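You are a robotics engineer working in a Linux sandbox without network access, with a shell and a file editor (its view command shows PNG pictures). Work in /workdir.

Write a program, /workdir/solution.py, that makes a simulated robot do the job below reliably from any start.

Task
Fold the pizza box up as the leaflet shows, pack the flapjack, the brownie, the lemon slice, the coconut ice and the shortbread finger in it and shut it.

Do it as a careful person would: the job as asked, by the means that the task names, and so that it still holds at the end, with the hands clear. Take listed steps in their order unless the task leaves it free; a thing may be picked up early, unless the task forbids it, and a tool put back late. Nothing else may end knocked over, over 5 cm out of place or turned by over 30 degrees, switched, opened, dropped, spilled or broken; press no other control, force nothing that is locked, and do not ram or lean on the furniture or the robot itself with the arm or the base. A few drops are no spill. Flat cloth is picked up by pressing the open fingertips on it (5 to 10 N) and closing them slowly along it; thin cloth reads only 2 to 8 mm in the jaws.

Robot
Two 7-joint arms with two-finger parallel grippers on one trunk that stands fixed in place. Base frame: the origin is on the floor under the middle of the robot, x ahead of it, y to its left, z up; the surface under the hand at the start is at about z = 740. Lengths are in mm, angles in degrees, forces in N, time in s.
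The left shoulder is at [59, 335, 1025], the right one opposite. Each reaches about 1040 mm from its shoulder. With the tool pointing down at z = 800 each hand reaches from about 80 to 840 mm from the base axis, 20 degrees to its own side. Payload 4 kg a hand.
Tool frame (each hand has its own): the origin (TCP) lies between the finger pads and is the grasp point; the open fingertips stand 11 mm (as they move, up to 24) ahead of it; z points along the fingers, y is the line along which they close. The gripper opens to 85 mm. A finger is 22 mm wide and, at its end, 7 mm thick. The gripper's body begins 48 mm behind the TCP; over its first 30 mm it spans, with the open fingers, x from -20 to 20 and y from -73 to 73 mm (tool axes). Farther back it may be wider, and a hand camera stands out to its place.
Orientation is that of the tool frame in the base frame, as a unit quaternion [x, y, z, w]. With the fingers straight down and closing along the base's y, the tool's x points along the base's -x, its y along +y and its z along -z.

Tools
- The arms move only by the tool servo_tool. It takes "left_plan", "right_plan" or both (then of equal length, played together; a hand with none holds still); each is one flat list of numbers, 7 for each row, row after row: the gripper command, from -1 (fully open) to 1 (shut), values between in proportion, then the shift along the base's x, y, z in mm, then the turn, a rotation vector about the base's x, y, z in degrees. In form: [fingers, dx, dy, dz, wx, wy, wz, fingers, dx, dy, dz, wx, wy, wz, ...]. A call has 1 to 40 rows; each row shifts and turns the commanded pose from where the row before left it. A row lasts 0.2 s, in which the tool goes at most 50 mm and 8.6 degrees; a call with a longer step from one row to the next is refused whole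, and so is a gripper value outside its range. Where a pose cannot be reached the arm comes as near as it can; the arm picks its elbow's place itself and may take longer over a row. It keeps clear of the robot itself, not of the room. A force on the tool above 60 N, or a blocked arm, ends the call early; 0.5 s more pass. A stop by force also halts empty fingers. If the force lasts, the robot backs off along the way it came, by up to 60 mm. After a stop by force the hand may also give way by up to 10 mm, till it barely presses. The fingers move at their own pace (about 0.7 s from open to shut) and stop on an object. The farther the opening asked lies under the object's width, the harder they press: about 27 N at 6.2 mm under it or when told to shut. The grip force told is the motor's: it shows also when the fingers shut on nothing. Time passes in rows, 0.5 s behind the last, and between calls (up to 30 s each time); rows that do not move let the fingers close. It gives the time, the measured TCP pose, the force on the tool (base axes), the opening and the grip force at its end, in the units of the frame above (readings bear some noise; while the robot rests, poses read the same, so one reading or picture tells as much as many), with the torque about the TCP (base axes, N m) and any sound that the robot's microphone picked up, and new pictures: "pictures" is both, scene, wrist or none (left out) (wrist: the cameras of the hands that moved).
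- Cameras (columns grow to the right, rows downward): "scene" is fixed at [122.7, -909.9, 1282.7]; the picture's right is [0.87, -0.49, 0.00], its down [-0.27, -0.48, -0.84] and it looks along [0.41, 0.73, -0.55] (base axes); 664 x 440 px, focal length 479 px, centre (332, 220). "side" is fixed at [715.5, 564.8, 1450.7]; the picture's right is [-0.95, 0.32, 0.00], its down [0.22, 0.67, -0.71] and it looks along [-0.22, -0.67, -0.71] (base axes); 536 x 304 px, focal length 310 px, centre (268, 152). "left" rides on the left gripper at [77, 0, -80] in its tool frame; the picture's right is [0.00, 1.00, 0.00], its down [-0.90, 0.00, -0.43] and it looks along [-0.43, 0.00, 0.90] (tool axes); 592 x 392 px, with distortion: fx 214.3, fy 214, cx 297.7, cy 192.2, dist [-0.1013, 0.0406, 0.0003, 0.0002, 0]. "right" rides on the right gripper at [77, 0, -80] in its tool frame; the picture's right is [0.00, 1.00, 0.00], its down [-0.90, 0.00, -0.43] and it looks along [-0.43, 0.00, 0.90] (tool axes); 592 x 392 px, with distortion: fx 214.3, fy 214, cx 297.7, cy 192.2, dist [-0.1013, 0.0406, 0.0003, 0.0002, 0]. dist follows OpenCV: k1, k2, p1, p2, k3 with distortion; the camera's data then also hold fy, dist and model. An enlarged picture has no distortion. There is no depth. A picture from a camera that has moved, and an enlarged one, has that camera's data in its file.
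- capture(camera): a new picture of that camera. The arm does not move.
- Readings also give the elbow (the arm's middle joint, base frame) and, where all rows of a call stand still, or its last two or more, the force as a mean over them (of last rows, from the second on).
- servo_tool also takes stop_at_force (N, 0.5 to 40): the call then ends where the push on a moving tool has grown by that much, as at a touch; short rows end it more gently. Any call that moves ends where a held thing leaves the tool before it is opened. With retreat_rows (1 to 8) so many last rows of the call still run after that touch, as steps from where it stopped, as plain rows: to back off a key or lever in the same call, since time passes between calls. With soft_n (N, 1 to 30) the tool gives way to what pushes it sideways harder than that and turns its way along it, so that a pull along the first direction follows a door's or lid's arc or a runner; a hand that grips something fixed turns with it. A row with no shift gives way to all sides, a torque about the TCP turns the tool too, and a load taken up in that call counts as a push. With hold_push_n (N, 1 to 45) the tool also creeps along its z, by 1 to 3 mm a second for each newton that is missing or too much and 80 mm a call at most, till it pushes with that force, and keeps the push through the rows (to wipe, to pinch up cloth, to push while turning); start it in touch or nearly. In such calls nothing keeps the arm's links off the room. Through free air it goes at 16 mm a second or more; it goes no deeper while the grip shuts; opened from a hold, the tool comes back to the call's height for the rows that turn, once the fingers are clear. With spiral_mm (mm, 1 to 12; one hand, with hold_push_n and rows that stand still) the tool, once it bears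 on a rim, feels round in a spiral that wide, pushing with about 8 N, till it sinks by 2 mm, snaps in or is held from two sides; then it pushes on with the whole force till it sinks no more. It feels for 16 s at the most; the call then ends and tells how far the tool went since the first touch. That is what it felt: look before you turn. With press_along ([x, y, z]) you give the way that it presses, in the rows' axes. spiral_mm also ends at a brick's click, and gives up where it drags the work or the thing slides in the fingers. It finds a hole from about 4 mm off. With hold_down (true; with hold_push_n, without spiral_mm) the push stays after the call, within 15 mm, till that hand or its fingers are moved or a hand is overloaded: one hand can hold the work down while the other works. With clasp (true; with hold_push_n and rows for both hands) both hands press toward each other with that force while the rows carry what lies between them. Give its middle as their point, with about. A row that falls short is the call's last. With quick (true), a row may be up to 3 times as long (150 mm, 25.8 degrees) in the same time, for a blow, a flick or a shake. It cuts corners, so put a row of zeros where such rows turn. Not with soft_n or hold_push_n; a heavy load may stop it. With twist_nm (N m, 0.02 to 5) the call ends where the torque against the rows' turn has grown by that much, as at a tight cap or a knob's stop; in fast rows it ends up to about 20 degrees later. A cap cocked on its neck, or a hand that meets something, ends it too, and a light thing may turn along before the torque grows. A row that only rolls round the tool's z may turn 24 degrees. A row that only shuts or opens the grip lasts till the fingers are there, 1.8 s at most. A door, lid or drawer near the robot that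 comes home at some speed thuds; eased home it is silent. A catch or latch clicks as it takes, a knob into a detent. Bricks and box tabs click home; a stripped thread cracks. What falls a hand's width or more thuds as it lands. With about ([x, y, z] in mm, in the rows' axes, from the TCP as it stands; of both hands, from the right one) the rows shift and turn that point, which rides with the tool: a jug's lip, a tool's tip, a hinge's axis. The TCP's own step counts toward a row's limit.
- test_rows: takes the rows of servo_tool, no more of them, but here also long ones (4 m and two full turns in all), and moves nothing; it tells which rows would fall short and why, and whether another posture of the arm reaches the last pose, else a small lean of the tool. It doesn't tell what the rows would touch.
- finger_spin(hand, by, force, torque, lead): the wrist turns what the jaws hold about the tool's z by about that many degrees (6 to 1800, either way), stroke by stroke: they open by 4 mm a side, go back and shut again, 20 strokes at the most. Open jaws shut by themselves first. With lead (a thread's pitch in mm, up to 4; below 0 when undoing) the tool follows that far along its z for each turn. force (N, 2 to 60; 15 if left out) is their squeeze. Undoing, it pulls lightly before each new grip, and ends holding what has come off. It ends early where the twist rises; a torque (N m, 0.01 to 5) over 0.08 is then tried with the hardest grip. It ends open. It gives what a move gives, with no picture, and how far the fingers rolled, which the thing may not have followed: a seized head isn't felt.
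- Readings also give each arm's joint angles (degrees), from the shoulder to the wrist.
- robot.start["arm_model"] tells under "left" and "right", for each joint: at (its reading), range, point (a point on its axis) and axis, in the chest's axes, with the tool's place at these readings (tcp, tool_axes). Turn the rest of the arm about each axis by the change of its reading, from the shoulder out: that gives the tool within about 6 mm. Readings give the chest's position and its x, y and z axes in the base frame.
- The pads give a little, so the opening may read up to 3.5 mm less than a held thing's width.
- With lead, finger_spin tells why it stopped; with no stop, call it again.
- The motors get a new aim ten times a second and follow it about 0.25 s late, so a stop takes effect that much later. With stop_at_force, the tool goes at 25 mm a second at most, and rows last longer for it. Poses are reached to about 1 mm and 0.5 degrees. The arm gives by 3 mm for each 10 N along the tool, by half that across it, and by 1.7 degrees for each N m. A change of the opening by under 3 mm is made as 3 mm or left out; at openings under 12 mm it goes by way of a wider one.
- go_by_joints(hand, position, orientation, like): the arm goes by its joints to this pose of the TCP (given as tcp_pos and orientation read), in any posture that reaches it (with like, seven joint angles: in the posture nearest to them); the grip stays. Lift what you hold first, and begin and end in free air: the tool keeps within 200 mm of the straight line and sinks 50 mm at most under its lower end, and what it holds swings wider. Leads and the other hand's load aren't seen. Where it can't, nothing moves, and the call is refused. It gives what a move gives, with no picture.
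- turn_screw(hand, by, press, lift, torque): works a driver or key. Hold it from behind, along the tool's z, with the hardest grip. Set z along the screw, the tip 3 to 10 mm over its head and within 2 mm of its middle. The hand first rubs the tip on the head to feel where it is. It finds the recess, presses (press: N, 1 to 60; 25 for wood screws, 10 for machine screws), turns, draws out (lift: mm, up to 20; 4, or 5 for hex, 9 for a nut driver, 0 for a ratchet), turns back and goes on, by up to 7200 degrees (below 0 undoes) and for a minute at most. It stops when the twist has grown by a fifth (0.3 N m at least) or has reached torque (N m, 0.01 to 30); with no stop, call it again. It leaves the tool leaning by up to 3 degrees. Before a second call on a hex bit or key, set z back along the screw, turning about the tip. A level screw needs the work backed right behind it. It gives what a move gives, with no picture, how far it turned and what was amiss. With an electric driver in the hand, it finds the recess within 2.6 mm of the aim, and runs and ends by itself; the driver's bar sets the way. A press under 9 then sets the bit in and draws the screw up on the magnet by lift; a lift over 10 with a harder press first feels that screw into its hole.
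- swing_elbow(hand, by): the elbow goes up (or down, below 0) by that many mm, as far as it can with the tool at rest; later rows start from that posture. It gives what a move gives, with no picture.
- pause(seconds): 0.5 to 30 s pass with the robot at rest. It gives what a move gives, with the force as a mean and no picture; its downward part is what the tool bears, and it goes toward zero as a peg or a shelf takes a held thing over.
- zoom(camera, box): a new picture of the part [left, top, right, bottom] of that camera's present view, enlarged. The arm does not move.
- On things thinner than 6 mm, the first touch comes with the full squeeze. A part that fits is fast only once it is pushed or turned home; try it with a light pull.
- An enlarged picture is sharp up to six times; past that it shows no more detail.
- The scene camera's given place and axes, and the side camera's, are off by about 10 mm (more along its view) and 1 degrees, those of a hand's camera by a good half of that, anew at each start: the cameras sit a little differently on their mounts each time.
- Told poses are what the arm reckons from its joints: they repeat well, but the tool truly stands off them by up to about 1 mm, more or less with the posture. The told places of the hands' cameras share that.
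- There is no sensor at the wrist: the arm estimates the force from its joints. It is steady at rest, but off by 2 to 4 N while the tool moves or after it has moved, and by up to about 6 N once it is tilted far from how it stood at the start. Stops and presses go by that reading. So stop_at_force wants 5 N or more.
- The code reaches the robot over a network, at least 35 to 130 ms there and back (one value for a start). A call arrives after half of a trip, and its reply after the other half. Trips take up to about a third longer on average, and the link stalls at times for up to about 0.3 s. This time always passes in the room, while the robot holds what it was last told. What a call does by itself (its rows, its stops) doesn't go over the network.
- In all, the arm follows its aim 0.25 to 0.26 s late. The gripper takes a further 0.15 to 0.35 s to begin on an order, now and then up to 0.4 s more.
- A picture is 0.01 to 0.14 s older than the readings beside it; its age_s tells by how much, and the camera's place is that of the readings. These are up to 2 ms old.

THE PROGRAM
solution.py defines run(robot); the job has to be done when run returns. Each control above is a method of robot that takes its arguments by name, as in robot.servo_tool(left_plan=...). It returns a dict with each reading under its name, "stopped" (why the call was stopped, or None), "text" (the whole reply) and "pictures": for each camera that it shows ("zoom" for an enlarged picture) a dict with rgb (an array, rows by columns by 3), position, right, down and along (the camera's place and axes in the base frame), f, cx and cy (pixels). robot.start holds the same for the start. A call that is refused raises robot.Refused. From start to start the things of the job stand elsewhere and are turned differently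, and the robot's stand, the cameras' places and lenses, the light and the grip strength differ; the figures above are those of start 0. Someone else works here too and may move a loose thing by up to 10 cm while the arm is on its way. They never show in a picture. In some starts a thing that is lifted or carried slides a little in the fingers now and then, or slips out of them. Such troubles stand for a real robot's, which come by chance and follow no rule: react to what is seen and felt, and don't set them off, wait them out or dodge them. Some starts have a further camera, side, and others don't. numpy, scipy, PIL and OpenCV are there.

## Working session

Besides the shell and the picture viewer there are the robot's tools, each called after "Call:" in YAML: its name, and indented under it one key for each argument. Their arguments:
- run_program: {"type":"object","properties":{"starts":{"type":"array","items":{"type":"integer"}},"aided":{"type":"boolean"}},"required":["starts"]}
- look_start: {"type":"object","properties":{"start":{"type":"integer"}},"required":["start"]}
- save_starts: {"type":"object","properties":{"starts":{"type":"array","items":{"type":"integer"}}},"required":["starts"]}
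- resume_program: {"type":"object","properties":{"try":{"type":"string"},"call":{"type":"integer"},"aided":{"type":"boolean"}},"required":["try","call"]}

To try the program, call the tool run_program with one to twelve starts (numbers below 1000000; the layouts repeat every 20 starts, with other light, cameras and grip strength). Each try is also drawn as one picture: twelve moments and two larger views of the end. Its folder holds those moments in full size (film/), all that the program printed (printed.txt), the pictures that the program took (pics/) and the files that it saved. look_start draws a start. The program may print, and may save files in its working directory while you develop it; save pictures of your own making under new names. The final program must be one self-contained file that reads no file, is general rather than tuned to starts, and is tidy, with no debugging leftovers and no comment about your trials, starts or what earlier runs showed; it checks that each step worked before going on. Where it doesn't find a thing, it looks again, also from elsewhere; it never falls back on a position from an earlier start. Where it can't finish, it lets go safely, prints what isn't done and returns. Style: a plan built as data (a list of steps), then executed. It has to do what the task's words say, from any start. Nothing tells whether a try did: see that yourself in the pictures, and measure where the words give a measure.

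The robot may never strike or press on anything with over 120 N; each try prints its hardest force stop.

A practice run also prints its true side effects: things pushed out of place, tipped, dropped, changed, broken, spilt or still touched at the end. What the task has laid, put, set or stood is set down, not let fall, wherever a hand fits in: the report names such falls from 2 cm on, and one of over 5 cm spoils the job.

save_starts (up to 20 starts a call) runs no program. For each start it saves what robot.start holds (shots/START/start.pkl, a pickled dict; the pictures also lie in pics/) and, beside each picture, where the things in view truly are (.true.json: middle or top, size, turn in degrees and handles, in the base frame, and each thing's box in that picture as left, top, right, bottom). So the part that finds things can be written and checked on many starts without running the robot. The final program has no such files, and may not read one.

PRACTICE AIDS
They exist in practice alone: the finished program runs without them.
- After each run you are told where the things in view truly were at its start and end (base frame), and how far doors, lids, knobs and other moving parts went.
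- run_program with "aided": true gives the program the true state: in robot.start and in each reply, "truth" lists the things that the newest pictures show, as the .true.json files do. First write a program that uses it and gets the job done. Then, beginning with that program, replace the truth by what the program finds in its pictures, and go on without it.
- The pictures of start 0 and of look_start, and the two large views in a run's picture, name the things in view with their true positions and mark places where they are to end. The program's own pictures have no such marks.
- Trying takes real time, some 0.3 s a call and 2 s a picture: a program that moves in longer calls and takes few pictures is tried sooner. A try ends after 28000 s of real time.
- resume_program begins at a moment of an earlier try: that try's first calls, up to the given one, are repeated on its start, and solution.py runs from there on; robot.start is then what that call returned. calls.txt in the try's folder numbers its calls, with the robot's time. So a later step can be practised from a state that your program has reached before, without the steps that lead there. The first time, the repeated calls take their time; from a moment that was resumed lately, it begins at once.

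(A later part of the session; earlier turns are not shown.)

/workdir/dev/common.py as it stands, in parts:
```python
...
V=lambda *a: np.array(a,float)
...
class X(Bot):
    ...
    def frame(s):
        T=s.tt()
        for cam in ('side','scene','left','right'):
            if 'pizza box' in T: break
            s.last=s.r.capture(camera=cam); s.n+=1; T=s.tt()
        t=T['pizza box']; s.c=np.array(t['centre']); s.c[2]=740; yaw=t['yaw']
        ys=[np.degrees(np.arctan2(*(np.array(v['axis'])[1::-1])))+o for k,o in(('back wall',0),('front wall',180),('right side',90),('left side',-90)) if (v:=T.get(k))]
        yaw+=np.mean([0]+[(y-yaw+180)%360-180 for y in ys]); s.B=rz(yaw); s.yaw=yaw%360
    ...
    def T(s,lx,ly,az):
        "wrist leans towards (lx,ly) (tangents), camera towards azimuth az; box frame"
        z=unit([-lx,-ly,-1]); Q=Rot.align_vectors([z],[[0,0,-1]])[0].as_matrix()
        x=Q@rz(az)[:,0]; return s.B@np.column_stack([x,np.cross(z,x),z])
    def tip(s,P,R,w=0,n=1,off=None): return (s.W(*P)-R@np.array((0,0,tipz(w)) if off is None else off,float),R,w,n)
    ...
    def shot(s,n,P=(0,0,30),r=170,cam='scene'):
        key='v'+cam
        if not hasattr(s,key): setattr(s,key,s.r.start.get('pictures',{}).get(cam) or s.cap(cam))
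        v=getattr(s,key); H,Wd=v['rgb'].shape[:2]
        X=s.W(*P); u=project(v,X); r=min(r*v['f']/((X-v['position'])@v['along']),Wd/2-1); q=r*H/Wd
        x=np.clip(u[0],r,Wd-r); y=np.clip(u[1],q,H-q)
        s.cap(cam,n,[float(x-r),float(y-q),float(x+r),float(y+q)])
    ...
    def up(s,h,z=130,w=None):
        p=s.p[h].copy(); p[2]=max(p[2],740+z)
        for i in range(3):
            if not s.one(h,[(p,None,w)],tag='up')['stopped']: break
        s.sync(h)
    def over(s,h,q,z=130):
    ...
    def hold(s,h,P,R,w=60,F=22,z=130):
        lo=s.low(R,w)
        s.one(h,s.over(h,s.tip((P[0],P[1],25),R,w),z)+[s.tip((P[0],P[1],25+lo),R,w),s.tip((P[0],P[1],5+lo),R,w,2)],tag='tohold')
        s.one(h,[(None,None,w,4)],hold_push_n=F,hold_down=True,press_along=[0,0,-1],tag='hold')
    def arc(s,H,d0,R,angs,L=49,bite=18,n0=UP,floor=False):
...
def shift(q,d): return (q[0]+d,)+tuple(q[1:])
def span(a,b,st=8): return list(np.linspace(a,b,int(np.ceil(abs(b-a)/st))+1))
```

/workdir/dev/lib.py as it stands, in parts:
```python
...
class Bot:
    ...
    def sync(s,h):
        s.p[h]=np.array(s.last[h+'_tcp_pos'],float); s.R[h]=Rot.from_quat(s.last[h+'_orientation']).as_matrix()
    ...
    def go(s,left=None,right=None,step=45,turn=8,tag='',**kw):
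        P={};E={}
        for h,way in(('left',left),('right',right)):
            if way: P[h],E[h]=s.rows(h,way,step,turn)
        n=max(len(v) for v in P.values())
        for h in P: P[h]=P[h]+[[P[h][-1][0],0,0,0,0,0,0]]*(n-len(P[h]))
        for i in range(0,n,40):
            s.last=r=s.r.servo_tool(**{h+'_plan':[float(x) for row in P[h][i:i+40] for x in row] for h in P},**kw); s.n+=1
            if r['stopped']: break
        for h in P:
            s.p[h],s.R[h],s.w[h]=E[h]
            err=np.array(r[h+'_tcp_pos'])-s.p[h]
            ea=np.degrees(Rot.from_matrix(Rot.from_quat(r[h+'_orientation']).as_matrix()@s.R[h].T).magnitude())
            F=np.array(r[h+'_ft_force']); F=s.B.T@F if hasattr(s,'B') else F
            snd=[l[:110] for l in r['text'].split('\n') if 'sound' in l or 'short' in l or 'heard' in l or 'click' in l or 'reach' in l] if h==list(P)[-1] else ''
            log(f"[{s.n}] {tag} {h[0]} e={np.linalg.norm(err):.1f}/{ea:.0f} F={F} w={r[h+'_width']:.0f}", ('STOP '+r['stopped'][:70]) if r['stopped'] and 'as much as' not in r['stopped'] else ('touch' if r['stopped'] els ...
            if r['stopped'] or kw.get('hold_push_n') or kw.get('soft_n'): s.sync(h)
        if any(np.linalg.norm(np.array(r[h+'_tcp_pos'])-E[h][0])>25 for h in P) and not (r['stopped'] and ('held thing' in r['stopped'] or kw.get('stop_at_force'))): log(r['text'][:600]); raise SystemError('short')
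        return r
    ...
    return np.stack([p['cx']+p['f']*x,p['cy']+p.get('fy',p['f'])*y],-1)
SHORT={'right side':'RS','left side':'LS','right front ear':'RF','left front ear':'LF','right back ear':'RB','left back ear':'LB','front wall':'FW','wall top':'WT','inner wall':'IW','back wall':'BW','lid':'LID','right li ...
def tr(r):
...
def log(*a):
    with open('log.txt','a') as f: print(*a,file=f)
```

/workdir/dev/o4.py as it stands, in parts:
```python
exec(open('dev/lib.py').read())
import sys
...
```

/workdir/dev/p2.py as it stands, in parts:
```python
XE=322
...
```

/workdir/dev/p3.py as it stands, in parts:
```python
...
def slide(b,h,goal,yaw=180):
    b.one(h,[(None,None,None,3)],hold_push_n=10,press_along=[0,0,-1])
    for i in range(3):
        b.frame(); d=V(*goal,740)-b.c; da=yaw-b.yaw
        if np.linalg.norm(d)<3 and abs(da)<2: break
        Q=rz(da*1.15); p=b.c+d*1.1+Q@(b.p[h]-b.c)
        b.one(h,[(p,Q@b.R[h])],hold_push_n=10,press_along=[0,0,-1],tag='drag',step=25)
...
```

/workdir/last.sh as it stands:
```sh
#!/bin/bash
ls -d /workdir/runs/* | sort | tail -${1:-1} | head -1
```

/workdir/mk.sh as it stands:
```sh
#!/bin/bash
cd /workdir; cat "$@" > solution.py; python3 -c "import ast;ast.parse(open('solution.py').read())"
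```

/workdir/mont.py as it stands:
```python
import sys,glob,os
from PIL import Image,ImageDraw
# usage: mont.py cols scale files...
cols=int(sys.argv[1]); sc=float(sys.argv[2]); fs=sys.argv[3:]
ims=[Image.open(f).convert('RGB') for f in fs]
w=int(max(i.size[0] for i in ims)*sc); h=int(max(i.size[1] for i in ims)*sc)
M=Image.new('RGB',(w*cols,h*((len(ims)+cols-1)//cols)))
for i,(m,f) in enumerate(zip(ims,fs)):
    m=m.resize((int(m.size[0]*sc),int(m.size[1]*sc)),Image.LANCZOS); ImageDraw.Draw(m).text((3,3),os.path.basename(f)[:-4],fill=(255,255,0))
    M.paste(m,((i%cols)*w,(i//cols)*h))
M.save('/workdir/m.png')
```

```bash
cd /workdir
cat > dev/p4.py <<'E'
def st7(b):
    b.frame()
    R=b.T(0,-0.2,180)
    b.go(left=[b.tip((0,-93,80),R),b.tip((0,-93,56),R,0,2)])
    r=b.go(left=[(None,None,0,12)],hold_push_n=18,press_along=[0,0,-1],tag='top'); log(r['text'][:200])
    b.up('left',110); b.up('right',130,70)
    b.frame()
    R=b.T(0,0.6,180)
    A=b.arc((105,96.5,1.5),(0,1,0),R,[-2]+span(0,94,6),L=218,bite=22)
    pre=shift(A[0],b.B@V(0,25,0))
    b.go(right=b.over('right',pre)+[pre],tag='pre')
    b.hold('left',(0,0),b.T(0,-0.3,90),w=60,F=22,z=110)
    b.go(right=A+[A[-1][:3]+(5,)],tag='raise')
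    b.shot('s7a',P=(0,100,60),r=300,cam='side')
    b.go(right=A[::-1][:11]+[shift(A[-11],b.B@V(0,50,0))],tag='back')
    b.up('right',260)
    slide(b,'left',(XE+110,-190))
    b.go(left=[(None,None,None,3)],hold_push_n=22,hold_down=True,press_along=[0,0,-1])
    b.frame()
    R=b.T(0,0,270)
    A=[b.tip((0,96.5+160*np.cos(a)-8*np.sin(a),4+160*np.sin(a)),R) for a in np.radians(span(62,0))]
    b.go(right=b.over('right',A[0],260)+A+[A[-1][:3]+(10,)],tag='lay')
    b.go(right=A[::-1],tag='rise')
    b.up('left',130,70)
def lidflap(b,H,d,R,name,peak):
    RH=b.T(0,-0.9,90)
    b.frame()
    A=b.arc(H,d,R,span(40,peak),L=41.5,bite=11,floor=True)
    q=b.arc(H,d,R,[25],L=41.5,bite=20,floor=True)[0]
    pre=shift(q,b.B@V(*d)*45)
    b.go(right=b.over('right',pre,130)+[pre,q],tag='under')
    b.go(left=[b.tip((0,215,18),RH,36,2),b.tip((0,215,11),RH,36,3)],tag='down')
    b.go(left=[(None,None,36,5)],hold_push_n=30,hold_down=True,press_along=[0,0,-1],tag='hold')
    b.shot(name+'a',P=(0,260,30),r=220,cam='side')
    b.frame()
    A=b.arc(H,d,R,span(45,peak),L=41.5,bite=11,floor=True)
    b.go(right=A+[A[-1][:3]+(15,)],tag=name)
    b.go(right=A[::-1][:12]+[shift(A[-12],b.B@V(*d)*15+V(0,0,70))],tag='off')
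    for i in range(2):
        r=b.go(left=[(b.p['left']+[0,0,14],None,40,3)],tag='ease'); b.sync('left')
        if not r['stopped']: break
    b.go(left=[b.tip((0,213,33),RH,36,2)],tag='ease')
def st8(b):
    b.frame()
    RH=b.T(0,-0.9,90)
    q=b.tip((0,213,33),RH,36,4)
    b.go(right=[(b.p['right']+[0,-150,0],None)])
    b.go(left=b.over('left',b.tip((0,200,100),RH,36),130)+[b.tip((0,200,90),RH,36),q],tag='lid')
    lidflap(b,(86.5,270,1.5),(1,0,0),b.T(0.5,0.5,270),'rw',158)
    lidflap(b,(-86.5,270,1.5),(-1,0,0),b.T(-0.5,0.2,270),'lw',158)
    lidflap(b,(0,328,1.5),(0,1,0),b.T(0,0.8,180),'fl',160)
    b.up('left',150,40)
    b.shot('s8',P=(0,150,30),r=300,cam='side')
E
echo 'def run(robot):
    b=X(robot); b.w["right"]=60; st7(b); st8(b)' > dev/r.py
python3 - <<'E'
s=open('dev/lib.py').read()
s=s.replace("'left lid wing':'LW'}","'left lid wing':'LW','lid flap':'FL'}")
s=s.replace("if 'sound' in l or 'short' in l or 'heard' in l]","if 'sound' in l or 'short' in l or 'heard' in l or 'click' in l or 'reach' in l]")
open('dev/lib.py','w').write(s)
E
./mk.sh dev/lib.py dev/common.py dev/p2.py dev/p3.py dev/p4.py dev/r.py; wc -l runs/022_start12/calls.txt
```

```text
79 runs/022_start12/calls.txt
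```

Call:
resume_program:
  try: "022_start12"
  call: 79
  aided: true

```text
start 12: the program ran to its end; ended at 302 s after 48 calls; force stops 0; side effects: none; picture: runs/023_start12/film.png
truly, at the start (base frame, mm): pizza box middle [480.0, -235.0, 741.0], turned 178.0 degrees; flapjack middle [657.0, 53.0, 749.0], turned 13.0 degrees; pizza box inside top [480.0, -237.0, 743.0], turned 178.0 degrees; brownie middle [453.0, 40.0, 750.0], turned 95.0 degrees; lemon slice middle [566.0, 110.0, 750.0], turned -98.0 degrees; coconut ice middle [386.0, 58.0, 750.0], turned -154.0 degrees; shortbread finger middle [538.0, 38.0, 748.0], turned -163.0 degrees; pizza box back wall middle [476.0, -356.0, 741.0], turned to -0.0 degrees (shut 90.0, open 0.0); pizza box right side middle [364.0, -232.0, 741.0], turned to 0.0 degrees (shut 90.0, open 0.0); pizza box right back ear middle [361.0, -352.0, 741.0], turned to 0.0 degrees (shut 90.0, open 0.0); pizza box left side middle [595.0, -239.0, 741.0], turned to 0.0 degrees (shut 90.0, open 0.0); pizza box left back ear middle [591.0, -359.0, 741.0], turned to 0.0 degrees (shut 90.0, open 0.0); pizza box lid middle [472.0, -471.0, 741.0], turned to 0.0 degrees (shut 90.0, open 0.0); pizza box front wall middle [483.0, -115.0, 741.0], turned to -0.0 degrees (shut 90.0, open 0.0); pizza box right lid wing middle [366.0, -471.0, 741.0], turned to 0.0 degrees (shut 90.0, open 0.0); pizza box right front ear middle [368.0, -109.0, 741.0], turned to -0.0 degrees (shut 90.0, open 0.0)
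truly, at the end (base frame, mm): pizza box middle [431.0, -180.0, 741.0], turned 177.0 degrees; flapjack middle [657.0, 53.0, 749.0], turned 13.0 degrees; pizza box inside top [431.0, -182.0, 743.0], turned 177.0 degrees; brownie middle [453.0, 40.0, 750.0], turned 95.0 degrees; lemon slice middle [566.0, 110.0, 750.0], turned -98.0 degrees; coconut ice middle [386.0, 58.0, 750.0], turned -154.0 degrees; shortbread finger middle [538.0, 38.0, 748.0], turned -163.0 degrees; pizza box lid flap middle [413.0, -527.0, 744.0], turned to 0.3 degrees (shut 90.0, open 0.0); pizza box lid middle [419.0, -416.0, 743.0], turned to 0.3 degrees (shut 90.0, open 0.0); pizza box back wall middle [425.0, -301.0, 742.0], turned to 0.4 degrees (shut 90.0, open 0.0); pizza box right back ear middle [361.0, -273.0, 766.0], turned to 83.9 degrees (shut 90.0, open 0.0); pizza box left back ear middle [492.0, -281.0, 766.0], turned to 81.0 degrees (shut 90.0, open 0.0); pizza box right lid wing middle [313.0, -414.0, 743.0], turned to 0.2 degrees (shut 90.0, open 0.0); pizza box left lid wing middle [525.0, -425.0, 743.0], turned to 1.3 degrees (shut 90.0, open 0.0); pizza box right side middle [340.0, -175.0, 766.0], turned to 88.8 degrees (shut 90.0, open 0.0); pizza box left side middle [523.0, -185.0, 766.0], turned to 88.7 degrees (shut 90.0, open 0.0)
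truly, parts that move: pizza box back wall turns from 90 (shut) to 0 (open) degrees: -0 at the start, -0 to 82.8 on the way, 0.4 at the end; pizza box right side turns from 90 (shut) to 0 (open) degrees: 0 at the start, 0 to 90.9 on the way, 88.8 at the end; pizza box right back ear turns from 90 (shut) to 0 (open) degrees: 0 at the start, 0 to 84.2 on the way, 83.9 at the end; pizza box left side turns from 90 (shut) to 0 (open) degrees: 0 at the start, 0 to 90.9 on the way, 88.7 at the end; pizza box left back ear turns from 90 (shut) to 0 (open) degrees: 0 at the start, 0 to 89 on the way, 81 at the end; pizza box lid turns from 90 (shut) to 0 (open) degrees: 0 at the start, -2.4 to 0.5 on the way, 0.3 at the end; pizza box front wall turns from 90 (shut) to 0 (open) degrees: -0 at the start, -0 to 90.6 on the way, 89.5 at the end; pizza box right lid wing turns from 90 (shut) to 0 (open) degrees: 0 at the start, 0 to 0.2 on the way, 0.2 at the end
```

```bash
cd /workdir; d=$(./last.sh); cat $d/log.txt | grep -v '] up\|tohold\|drag' | sed -E 's/ (FW|LS|RS|LF|RF|LB|RB)=[-0-9]+//g' | cut -c1-300; python3 mont.py 3 0.8 $d/s7a.png $d/rwa.png $d/lwa.png $d/fla.png $d/s8.png
```

```text
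[1]  l e=0.9/0 F=[-0.5  1.8  0.7] w=0   box 382,-294,741/180/0 BW=4 IW=101 WT=78
[2] top l e=5.7/0 F=[ 3.  -3.6 17.6] w=0  ['heard: click, click'] box 382,-294,741/180/0 BW=4 IW=98 WT=81
time_s: 193.6
left_tcp_pos: [383.1, -197.1, 813.9]
left_orientation: [0.995, -0.005, 0.0, 0.1]
left_ft_force: [-3.0, 3.6, 17.6]
left_mean force: [-2.75, 2.87, 15.35]
left_torque: [0.33, -0.03, 0.13]
l
[5] pre r e=1.5/0 F=[-0.9  0.9 -0.1] w=0   box 382,-294,741/180/0 IW=98 LID=-2 WT=81
[7] hold l e=3.4/0 F=[ 2.8 -6.4 21.3] w=61   box 382,-295,741/180/0 IW=98 WT=81
[8] raise r e=1.4/0 F=[-1.5  0.8 -0.1] w=0   box 383,-295,741/180/0 BW=83 IW=98 WT=81
[11] back r e=1.9/0 F=[-1.7 -0.3 -0.9] w=0   box 383,-295,741/180/0 IW=98 WT=81
[13]  l e=0.7/0 F=[ 1.3 -0.6 11.5] w=60   box 383,-295,741/180/0 BW=29 IW=98 WT=81
[17]  l e=0.7/0 F=[ 3.1  1.6 20.7] w=61   box 431,-193,741/177/0 BW=25 IW=98 WT=81
[18] lay r e=0.7/0 F=[ 0.1  0.  -0.5] w=0   box 431,-193,741/177/0 IW=98 LW=1 WT=81
[19] rise r e=0.9/0 F=[ 0.5  0.2 -0.2] w=0   box 431,-193,741/177/0 IW=98 WT=81
[21]  r e=0.9/0 F=[-0.2 -0.  -0.1] w=0   box 431,-192,741/177/0 IW=98 WT=81
[22] lid l e=1.4/0 F=[3.2 3.4 2.2] w=36   box 431,-192,741/177/0 LW=1
[23] under r e=0.5/0 F=[ 2.  -1.8 -0.1] w=0   box 431,-190,741/179/0 LW=1
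[24] down l e=0.6/0 F=[1.  4.2 4.1] w=36   box 431,-190,741/179/0 LW=1
[25] hold l e=4.4/1 F=[ 5.3 -3.8 24.6] w=37   box 432,-192,742/179/1 BW=1 LW=1
[27] rw r e=1.4/0 F=[ 0.8 -0.8  0.9] w=0   box 432,-192,742/179/1 BW=1 LW=1
[28] off r e=1.2/0 F=[-0.3 -0.9  0.6] w=0   box 432,-192,742/179/1 BW=1 LW=1
[29] ease l e=14.0/1 F=[ 0.6  2.3 13.3] w=37   box 432,-192,742/179/1 LW=1
[30] ease l e=13.4/1 F=[-0.8  2.6  3.2] w=35   box 432,-189,741/179/0 BW=1 LW=1
[31] under r e=1.4/0 F=[-2.   1.2 -1.4] w=0   box 432,-186,741/177/0 BW=1 LW=1
[32] down l e=3.9/1 F=[ 3.6 -1.6 13.6] w=36   box 432,-187,742/177/1 LW=1
[33] hold l e=2.6/1 F=[ 6.8 -7.1 29.7] w=37   box 432,-189,742/177/1 LW=1
[35] lw r e=1.5/0 F=[-2.3  1.6 -1. ] w=0   box 432,-189,742/177/1 LW=1
[36] off r e=1.4/0 F=[-2.   1.3 -1.9] w=0   box 432,-189,742/177/1 LW=1
[37] ease l e=14.4/0 F=[-0.3  2.6 14.1] w=40   box 432,-189,742/177/1 LW=1
[38] ease l e=12.0/1 F=[1.3 1.7 1.5] w=34   box 431,-187,741/177/0 LW=1
[39] under r e=0.9/0 F=[-0.1  0.8  0.2] w=0   box 432,-180,742/177/0 LW=1
[40] down l e=2.9/0 F=[ 2.9 -1.  13.1] w=37   box 432,-181,742/177/0 LW=1
[41] hold l e=2.9/0 F=[ 5.2 -6.3 28. ] w=37   box 432,-182,742/177/0 LW=1
[43] fl r e=0.8/0 F=[-1.8  1.  -0.2] w=0   box 432,-182,742/177/0 LW=1
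[44] off r e=0.9/0 F=[-0.1 -0.4 -0.3] w=0   box 432,-182,742/177/0 LW=1
[45] ease l e=14.0/1 F=[ 1.6  2.9 11.9] w=40   box 432,-182,742/177/0 LW=1
[46] ease l e=12.1/1 F=[1.2 2.8 1.6] w=34   box 431,-180,741/177/0 LW=1
```

```bash
cd /workdir
cat > dev/p4.py <<'E'
def st7(b):
    b.up('left',110); b.up('right',130,70)
    b.frame()
    b.go(right=[(b.p['right']+[0,-150,0],None)])
    b.hold('left',(-10,0),b.T(0,-0.3,90),w=60,F=12,z=110)
    slide(b,'left',(XE+40,-280))
    b.go(left=[(None,None,None,3)],hold_push_n=22,hold_down=True,press_along=[0,0,-1])
    b.frame()
    R=b.T(0,0.6,180)
    A=b.arc((105,96.5,1.5),(0,1,0),R,[-2]+span(0,98,6),L=218,bite=22)
    pre=shift(A[0],b.B@V(0,25,0))
    b.go(right=b.over('right',pre)+[pre],tag='pre')
    b.go(right=A+[A[-1][:3]+(5,)],tag='raise')
    b.go(right=A[::-1][:14]+[shift(A[-14],b.B@V(0,50,0))],tag='back')
    b.up('right',200)
    b.up('left',130,70)
def flapover(b,H,d,R,a0,peak,name,floor):
    A=b.arc(H,d,R,span(a0,100),L=41.5,bite=16,floor=floor)
    b.go(right=A+b.arc(H,d,R,[80,60],L=41.5,bite=11),tag=name)
    b.frame()
    A=b.arc(H,d,R,span(60,peak),L=41.5,bite=11)
    b.go(right=A+[A[-1]],tag=name)
    b.r.pause(seconds=10); b.n+=1
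    b.go(right=A[::-1]+[shift(A[0],b.B@V(*d)*15+V(0,0,70))],tag='off')
def st8(b):
    b.frame()
    RH=b.T(0,-0.9,90)
    b.go(left=b.over('left',b.tip((-5,190,110),RH,36),130)+[b.tip((-5,195,80),RH,36),b.tip((-5,213,33),RH,36,4)],tag='lid')
    b.frame()
    H,d,R=(-86.5,270,1.5),(-1,0,0),b.T(-0.5,0.2,270)
    q=b.arc(H,d,R,[25],L=41.5,bite=20,floor=True)[0]
    pre=shift(q,b.B@V(*d)*45)
    b.go(right=b.over('right',pre,200)+[pre,q],tag='under')
    b.shot('lw0',P=(0,260,30),r=220,cam='side')
    b.go(left=[b.tip((-5,215,18),RH,36,2),b.tip((-5,215,11),RH,36,3)],tag='down')
    b.go(left=[(None,None,36,5)],hold_push_n=30,hold_down=True,press_along=[0,0,-1],tag='hold')
    b.shot('lw1',P=(0,260,30),r=220,cam='side')
    b.frame()
    flapover(b,H,d,R,45,152,'LW',True)
    b.frame()
    H,d,R=(86.5,275,1.5),(1,0,0),b.T(0.4,0.5,270)
    q=b.arc(H,d,R,[-15],L=41.5,bite=16)[0]; pre=shift(q,b.B@V(*d)*25)
    b.go(right=b.over('right',pre,110)+[pre,q],tag='under')
    flapover(b,H,d,R,-15,152,'RW',False)
    b.frame()
    H,d,R=(66,328,1.5),(0,1,0),b.T(0,0.6,180)
    q=b.arc(H,d,R,[-15],L=41,bite=16)[0]; pre=shift(q,b.B@V(*d)*25)
    b.go(right=b.over('right',pre,110)+[pre,q],tag='under')
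    flapover(b,H,d,R,-15,168,'FL',False)
    b.up('left',150,46)
    b.shot('s8',P=(0,150,30),r=300,cam='side')
E
echo 'def run(robot):
    b=X(robot); b.w["right"]=60; st7(b); st8(b)' > dev/r.py
./mk.sh dev/lib.py dev/common.py dev/p2.py dev/p3.py dev/p4.py dev/r.py
```

```text
(no output)
```

Call:
resume_program:
  try: "023_start12"
  call: 81
  aided: true

```text
start 12: the program crashed; ended at 311 s after 36 calls; force stops 0; side effects: none; picture: runs/024_start12/film.png
truly, at the start (base frame, mm): pizza box middle [480.0, -235.0, 741.0], turned 178.0 degrees; flapjack middle [657.0, 53.0, 749.0], turned 13.0 degrees; pizza box inside top [480.0, -237.0, 743.0], turned 178.0 degrees; brownie middle [453.0, 40.0, 750.0], turned 95.0 degrees; lemon slice middle [566.0, 110.0, 750.0], turned -98.0 degrees; coconut ice middle [386.0, 58.0, 750.0], turned -154.0 degrees; shortbread finger middle [538.0, 38.0, 748.0], turned -163.0 degrees; pizza box back wall middle [476.0, -356.0, 741.0], turned to -0.0 degrees (shut 90.0, open 0.0); pizza box right side middle [364.0, -232.0, 741.0], turned to 0.0 degrees (shut 90.0, open 0.0); pizza box right back ear middle [361.0, -352.0, 741.0], turned to 0.0 degrees (shut 90.0, open 0.0); pizza box left side middle [595.0, -239.0, 741.0], turned to 0.0 degrees (shut 90.0, open 0.0); pizza box left back ear middle [591.0, -359.0, 741.0], turned to 0.0 degrees (shut 90.0, open 0.0); pizza box lid middle [472.0, -471.0, 741.0], turned to 0.0 degrees (shut 90.0, open 0.0); pizza box front wall middle [483.0, -115.0, 741.0], turned to -0.0 degrees (shut 90.0, open 0.0); pizza box right lid wing middle [366.0, -471.0, 741.0], turned to 0.0 degrees (shut 90.0, open 0.0); pizza box right front ear middle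 [368.0, -109.0, 741.0], turned to -0.0 degrees (shut 90.0, open 0.0)
truly, at the end (base frame, mm): pizza box middle [369.0, -283.0, 741.0], turned 178.0 degrees; flapjack middle [657.0, 53.0, 749.0], turned 13.0 degrees; pizza box inside top [369.0, -285.0, 743.0], turned 178.0 degrees; brownie middle [453.0, 40.0, 750.0], turned 95.0 degrees; lemon slice middle [566.0, 110.0, 750.0], turned -98.0 degrees; coconut ice middle [386.0, 58.0, 750.0], turned -154.0 degrees; shortbread finger middle [538.0, 38.0, 748.0], turned -163.0 degrees; pizza box lid middle [360.0, -505.0, 803.0], turned to 2.4 degrees (shut 90.0, open 0.0); pizza box lid flap middle [358.0, -577.0, 860.0], turned to 94.8 degrees (shut 90.0, open 0.0); pizza box right lid wing middle [273.0, -497.0, 821.0], turned to 88.3 degrees (shut 90.0, open 0.0); pizza box left lid wing middle [466.0, -512.0, 804.0], turned to 0.5 degrees (shut 90.0, open 0.0); pizza box back wall middle [364.0, -402.0, 751.0], turned to 24.3 degrees (shut 90.0, open 0.0); pizza box left back ear middle [430.0, -383.0, 766.0], turned to 80.7 degrees (shut 90.0, open 0.0); pizza box right back ear middle [300.0, -377.0, 766.0], turned to 83.7 degrees (shut 90.0, open 0.0); pizza box left side middle [461.0, -287.0, 766.0], turned to 88.7 degrees (shut 90.0, open 0.0); pizza box right side middle [277.0, -280.0, 766.0], turned to 88.8 degrees (shut 90.0, open 0.0)
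truly, parts that move: pizza box back wall turns from 90 (shut) to 0 (open) degrees: -0 at the start, -0 to 86.3 on the way, 24.3 at the end; pizza box right side turns from 90 (shut) to 0 (open) degrees: 0 at the start, 0 to 88.8 on the way, 88.8 at the end; pizza box right back ear turns from 90 (shut) to 0 (open) degrees: 0 at the start, 0 to 84.2 on the way, 83.7 at the end; pizza box left side turns from 90 (shut) to 0 (open) degrees: 0 at the start, 0 to 89.3 on the way, 88.7 at the end; pizza box left back ear turns from 90 (shut) to 0 (open) degrees: 0 at the start, 0 to 89.3 on the way, 80.7 at the end; pizza box lid turns from 90 (shut) to 0 (open) degrees: 0 at the start, -2.4 to 3.1 on the way, 2.4 at the end; pizza box front wall turns from 90 (shut) to 0 (open) degrees: -0 at the start, -0 to 90.6 on the way, 89.5 at the end; pizza box right lid wing turns from 90 (shut) to 0 (open) degrees: 0 at the start, 0 to 148.3 on the way, 88.3 at the end
Traceback (most recent call last):
  File "solution.py", line 305, in run
    b=X(robot); b.w["right"]=60; st7(b); st8(b)
                                         ~~~^^^
  File "solution.py", line 302, in st8
    b.up('left',150,46)
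    ~~~~^^^^^^^^^^^^^^^
  File "solution.py", line 102, in up
    if not s.one(h,[(p,None,w)],tag='up')['stopped']: break
           ~~~~~^^^^^^^^^^^^^^^^^^^^^^^^^
  File "solution.py", line 98, in one
    def one(s,h,way,**kw): return s.go(**{h:way},**kw)
                                  ~~~~^^^^^^^^^^^^^^^^
  File "solution.py", line 46, in go
    if any(np.linalg.norm(np.array(r[h+'_tcp_pos'])-E[h][0])>25 for h in P) and not (r['stopped'] and ('held thing' in r['stopped'] or kw.get('stop_at_force'))): log(r['text'][:600]); raise SystemError('short')
                                                                                                                                                                                        ^^^^^^^^^^^^^^^^^^^^^^^^^^
SystemError: short
```

```bash
cd /workdir; d=$(./last.sh); cat $d/log.txt | grep -v '] up\|tohold\|drag' | sed -E 's/ (FW|LS|RS|LF|RF|LB|RB|IW|WT)=[-0-9]+//g' | cut -c1-300; python3 mont.py 3 0.8 $d/lw0.png $d/lw1.png $d/s8.png
```

```text
[3]  r e=0.6/0 F=[ 0.3 -0.4 -0.5] w=71   box 382,-294,741/180/0 BW=4 LID=-2
[5] hold l e=3.0/0 F=[ 2.9 -2.4 10.5] w=61   box 382,-295,741/180/0 BW=4 LID=-2
[6]  l e=0.1/0 F=[ 2.4 -0.9 10.3] w=61   box 382,-295,741/180/0 BW=4 LID=-2
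[9]  l e=0.8/0 F=[-0.  -2.5 21.3] w=62   box 363,-280,741/-180/0 BW=4 LID=-2
[10] pre r e=1.1/0 F=[-1.4  0.3 -0.7] w=0   box 363,-280,741/-180/0
[11] raise r e=1.4/0 F=[-0.9  1.5 -0.3] w=0   box 363,-280,741/-180/0 BW=86
[12] back r e=1.4/0 F=[-1.8 -0.3 -0.9] w=0   box 363,-280,741/-180/0 BW=25
[15] lid l e=0.4/0 F=[1.4 2.4 1.7] w=36   box 363,-282,763/-180/13 BW=23 LW=1 LID=3
[16] under r e=1.0/0 F=[-1.5  1.  -1.8] w=0   box 364,-282,763/180/13 BW=23 LW=1 LID=3
[19] down l e=6.5/1 F=[3.1 2.3 7.9] w=36   box 362,-288,783/178/23 BW=22 LW=6
[20] hold l e=3.4/1 F=[ 5.5 -9.7 25.3] w=37   box 370,-288,777/177/22 BW=22
[22] LW r e=1.1/0 F=[-2.2 -0.4 -0.6] w=0   box 370,-288,777/177/22 BW=22
[23] LW r e=0.9/0 F=[-1.7  0.8 -0.7] w=0   box 370,-288,777/177/22 BW=22
[25] off r e=0.6/0 F=[-2.   0.5 -1.2] w=0   box 370,-289,777/177/22 BW=22
[26] under r e=1.6/0 F=[ 1.5 -0.8 -1.8] w=0   box 370,-289,777/177/22 BW=22
[27] RW r e=1.8/0 F=[ 1.5 -0.   0.3] w=0   box 368,-291,777/178/22 BW=22 RW=61
[28] RW r e=2.9/0 F=[6.9 1.1 3.6] w=0   box 368,-291,777/178/22 BW=22 RW=147
[30] off r e=1.5/0 F=[ 0.9 -0.5 -0.2] w=0   box 369,-291,777/178/22 BW=22 RW=88
[31] under r e=1.2/0 F=[ 0.1  0.2 -0.4] w=0   box 369,-291,777/178/22 BW=22 RW=88
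[32] FL r e=2.4/0 F=[-0.8  2.2 -0.4] w=0   box 369,-291,777/178/22 BW=22 FL=49 RW=88
[33] FL r e=2.7/0 F=[-0.6  3.2  2.7] w=0   box 369,-291,777/178/22 BW=22 FL=158 RW=88
[35] off r e=1.5/0 F=[-0.7  0.3 -0.2] w=0   box 369,-291,777/178/22 BW=22 FL=95 RW=88
time_s: 311.3
left_tcp_pos: [369.5, -481.8, 859.6]
left_orientation: [0.664, -0.656, 0.256, 0.251]
left_ft_force: [0.0, -3.5, 1.6]
left_torque: [0.33, 0.08, 0.31]
left_width: 46.5
left_grasp_force: 0.1
left_joint angles: [54.6, 68.3, -27.5, 44.0, 8.2, 32.5, 27.2]
left_elbow: [291.0, 15.9, 1183.2]
right_tcp_pos: [287.1, -665.3, 851.6]
right_orientation: [0.963, -0.021, 0.006, -0.268]
right_ft_force: [0.8, -1.1, -0.2]
right_torque: [0.21, -0.22, 0.25]
right_width: 0.0
right_grasp_force: 33.3
right_joint angles: [-81.0, 49.1, -26.8, 83.6, 3.0, 77.2, 54.2]
right_elbow: [103.0, -643.0, 1302.1]
leftTraceback (most recent call last):
  File "/workdir/mont.py", line 5, in <module>
    ims=[Image.open(f).convert('RGB') for f in fs]
         ~~~~~~~~~~^^^
    fp = builtins.open(filename, "rb")
FileNotFoundError: [Errno 2] No such file or directory: '/workdir/runs/024_start12/s8.png'
```

View /workdir/m.png

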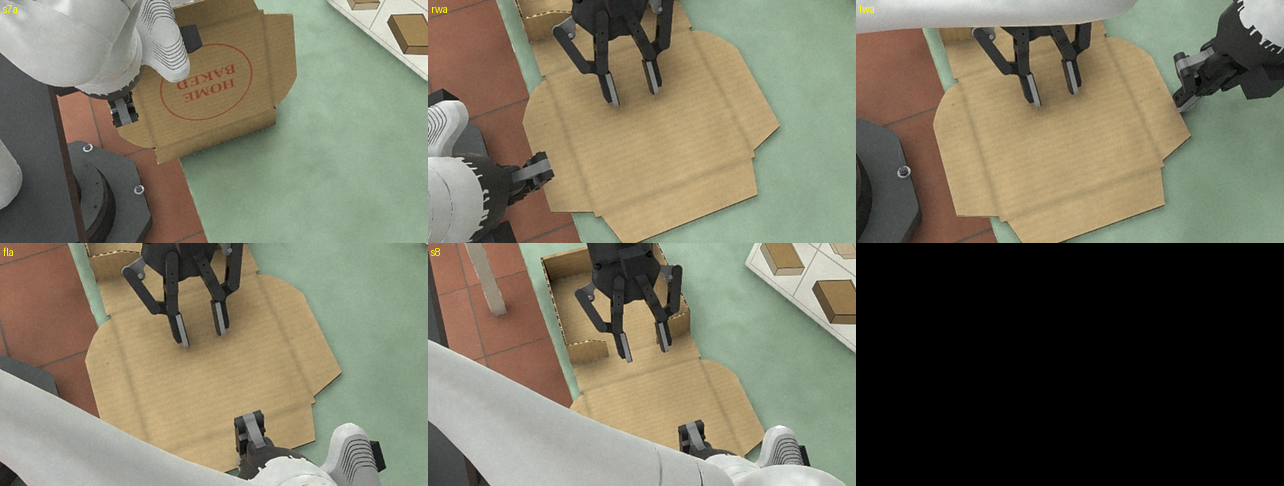

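```bash
cd /workdir; ls; wc -l dev/*.py
```

```text
dev
last.sh
m.png
m_left0.png
m_left1.png
m_right0.png
m_right1.png
m_scene0.png
m_scene1.png
mk.sh
mont.py
pics
runs
shots
solution.py
start0
summ.py
   77 dev/common.py
   25 dev/e1.py
   26 dev/e2.py
   29 dev/e3.py
   19 dev/e4.py
   20 dev/e5.py
   30 dev/k1.py
   21 dev/kin.py
   68 dev/lib.py
   18 dev/o2.py
   15 dev/o3.py
   14 dev/o4.py
   20 dev/ortho.py
   37 dev/p1.py
   67 dev/p2.py
   40 dev/p3.py
   51 dev/p4.py
    2 dev/r.py
  579 total
```

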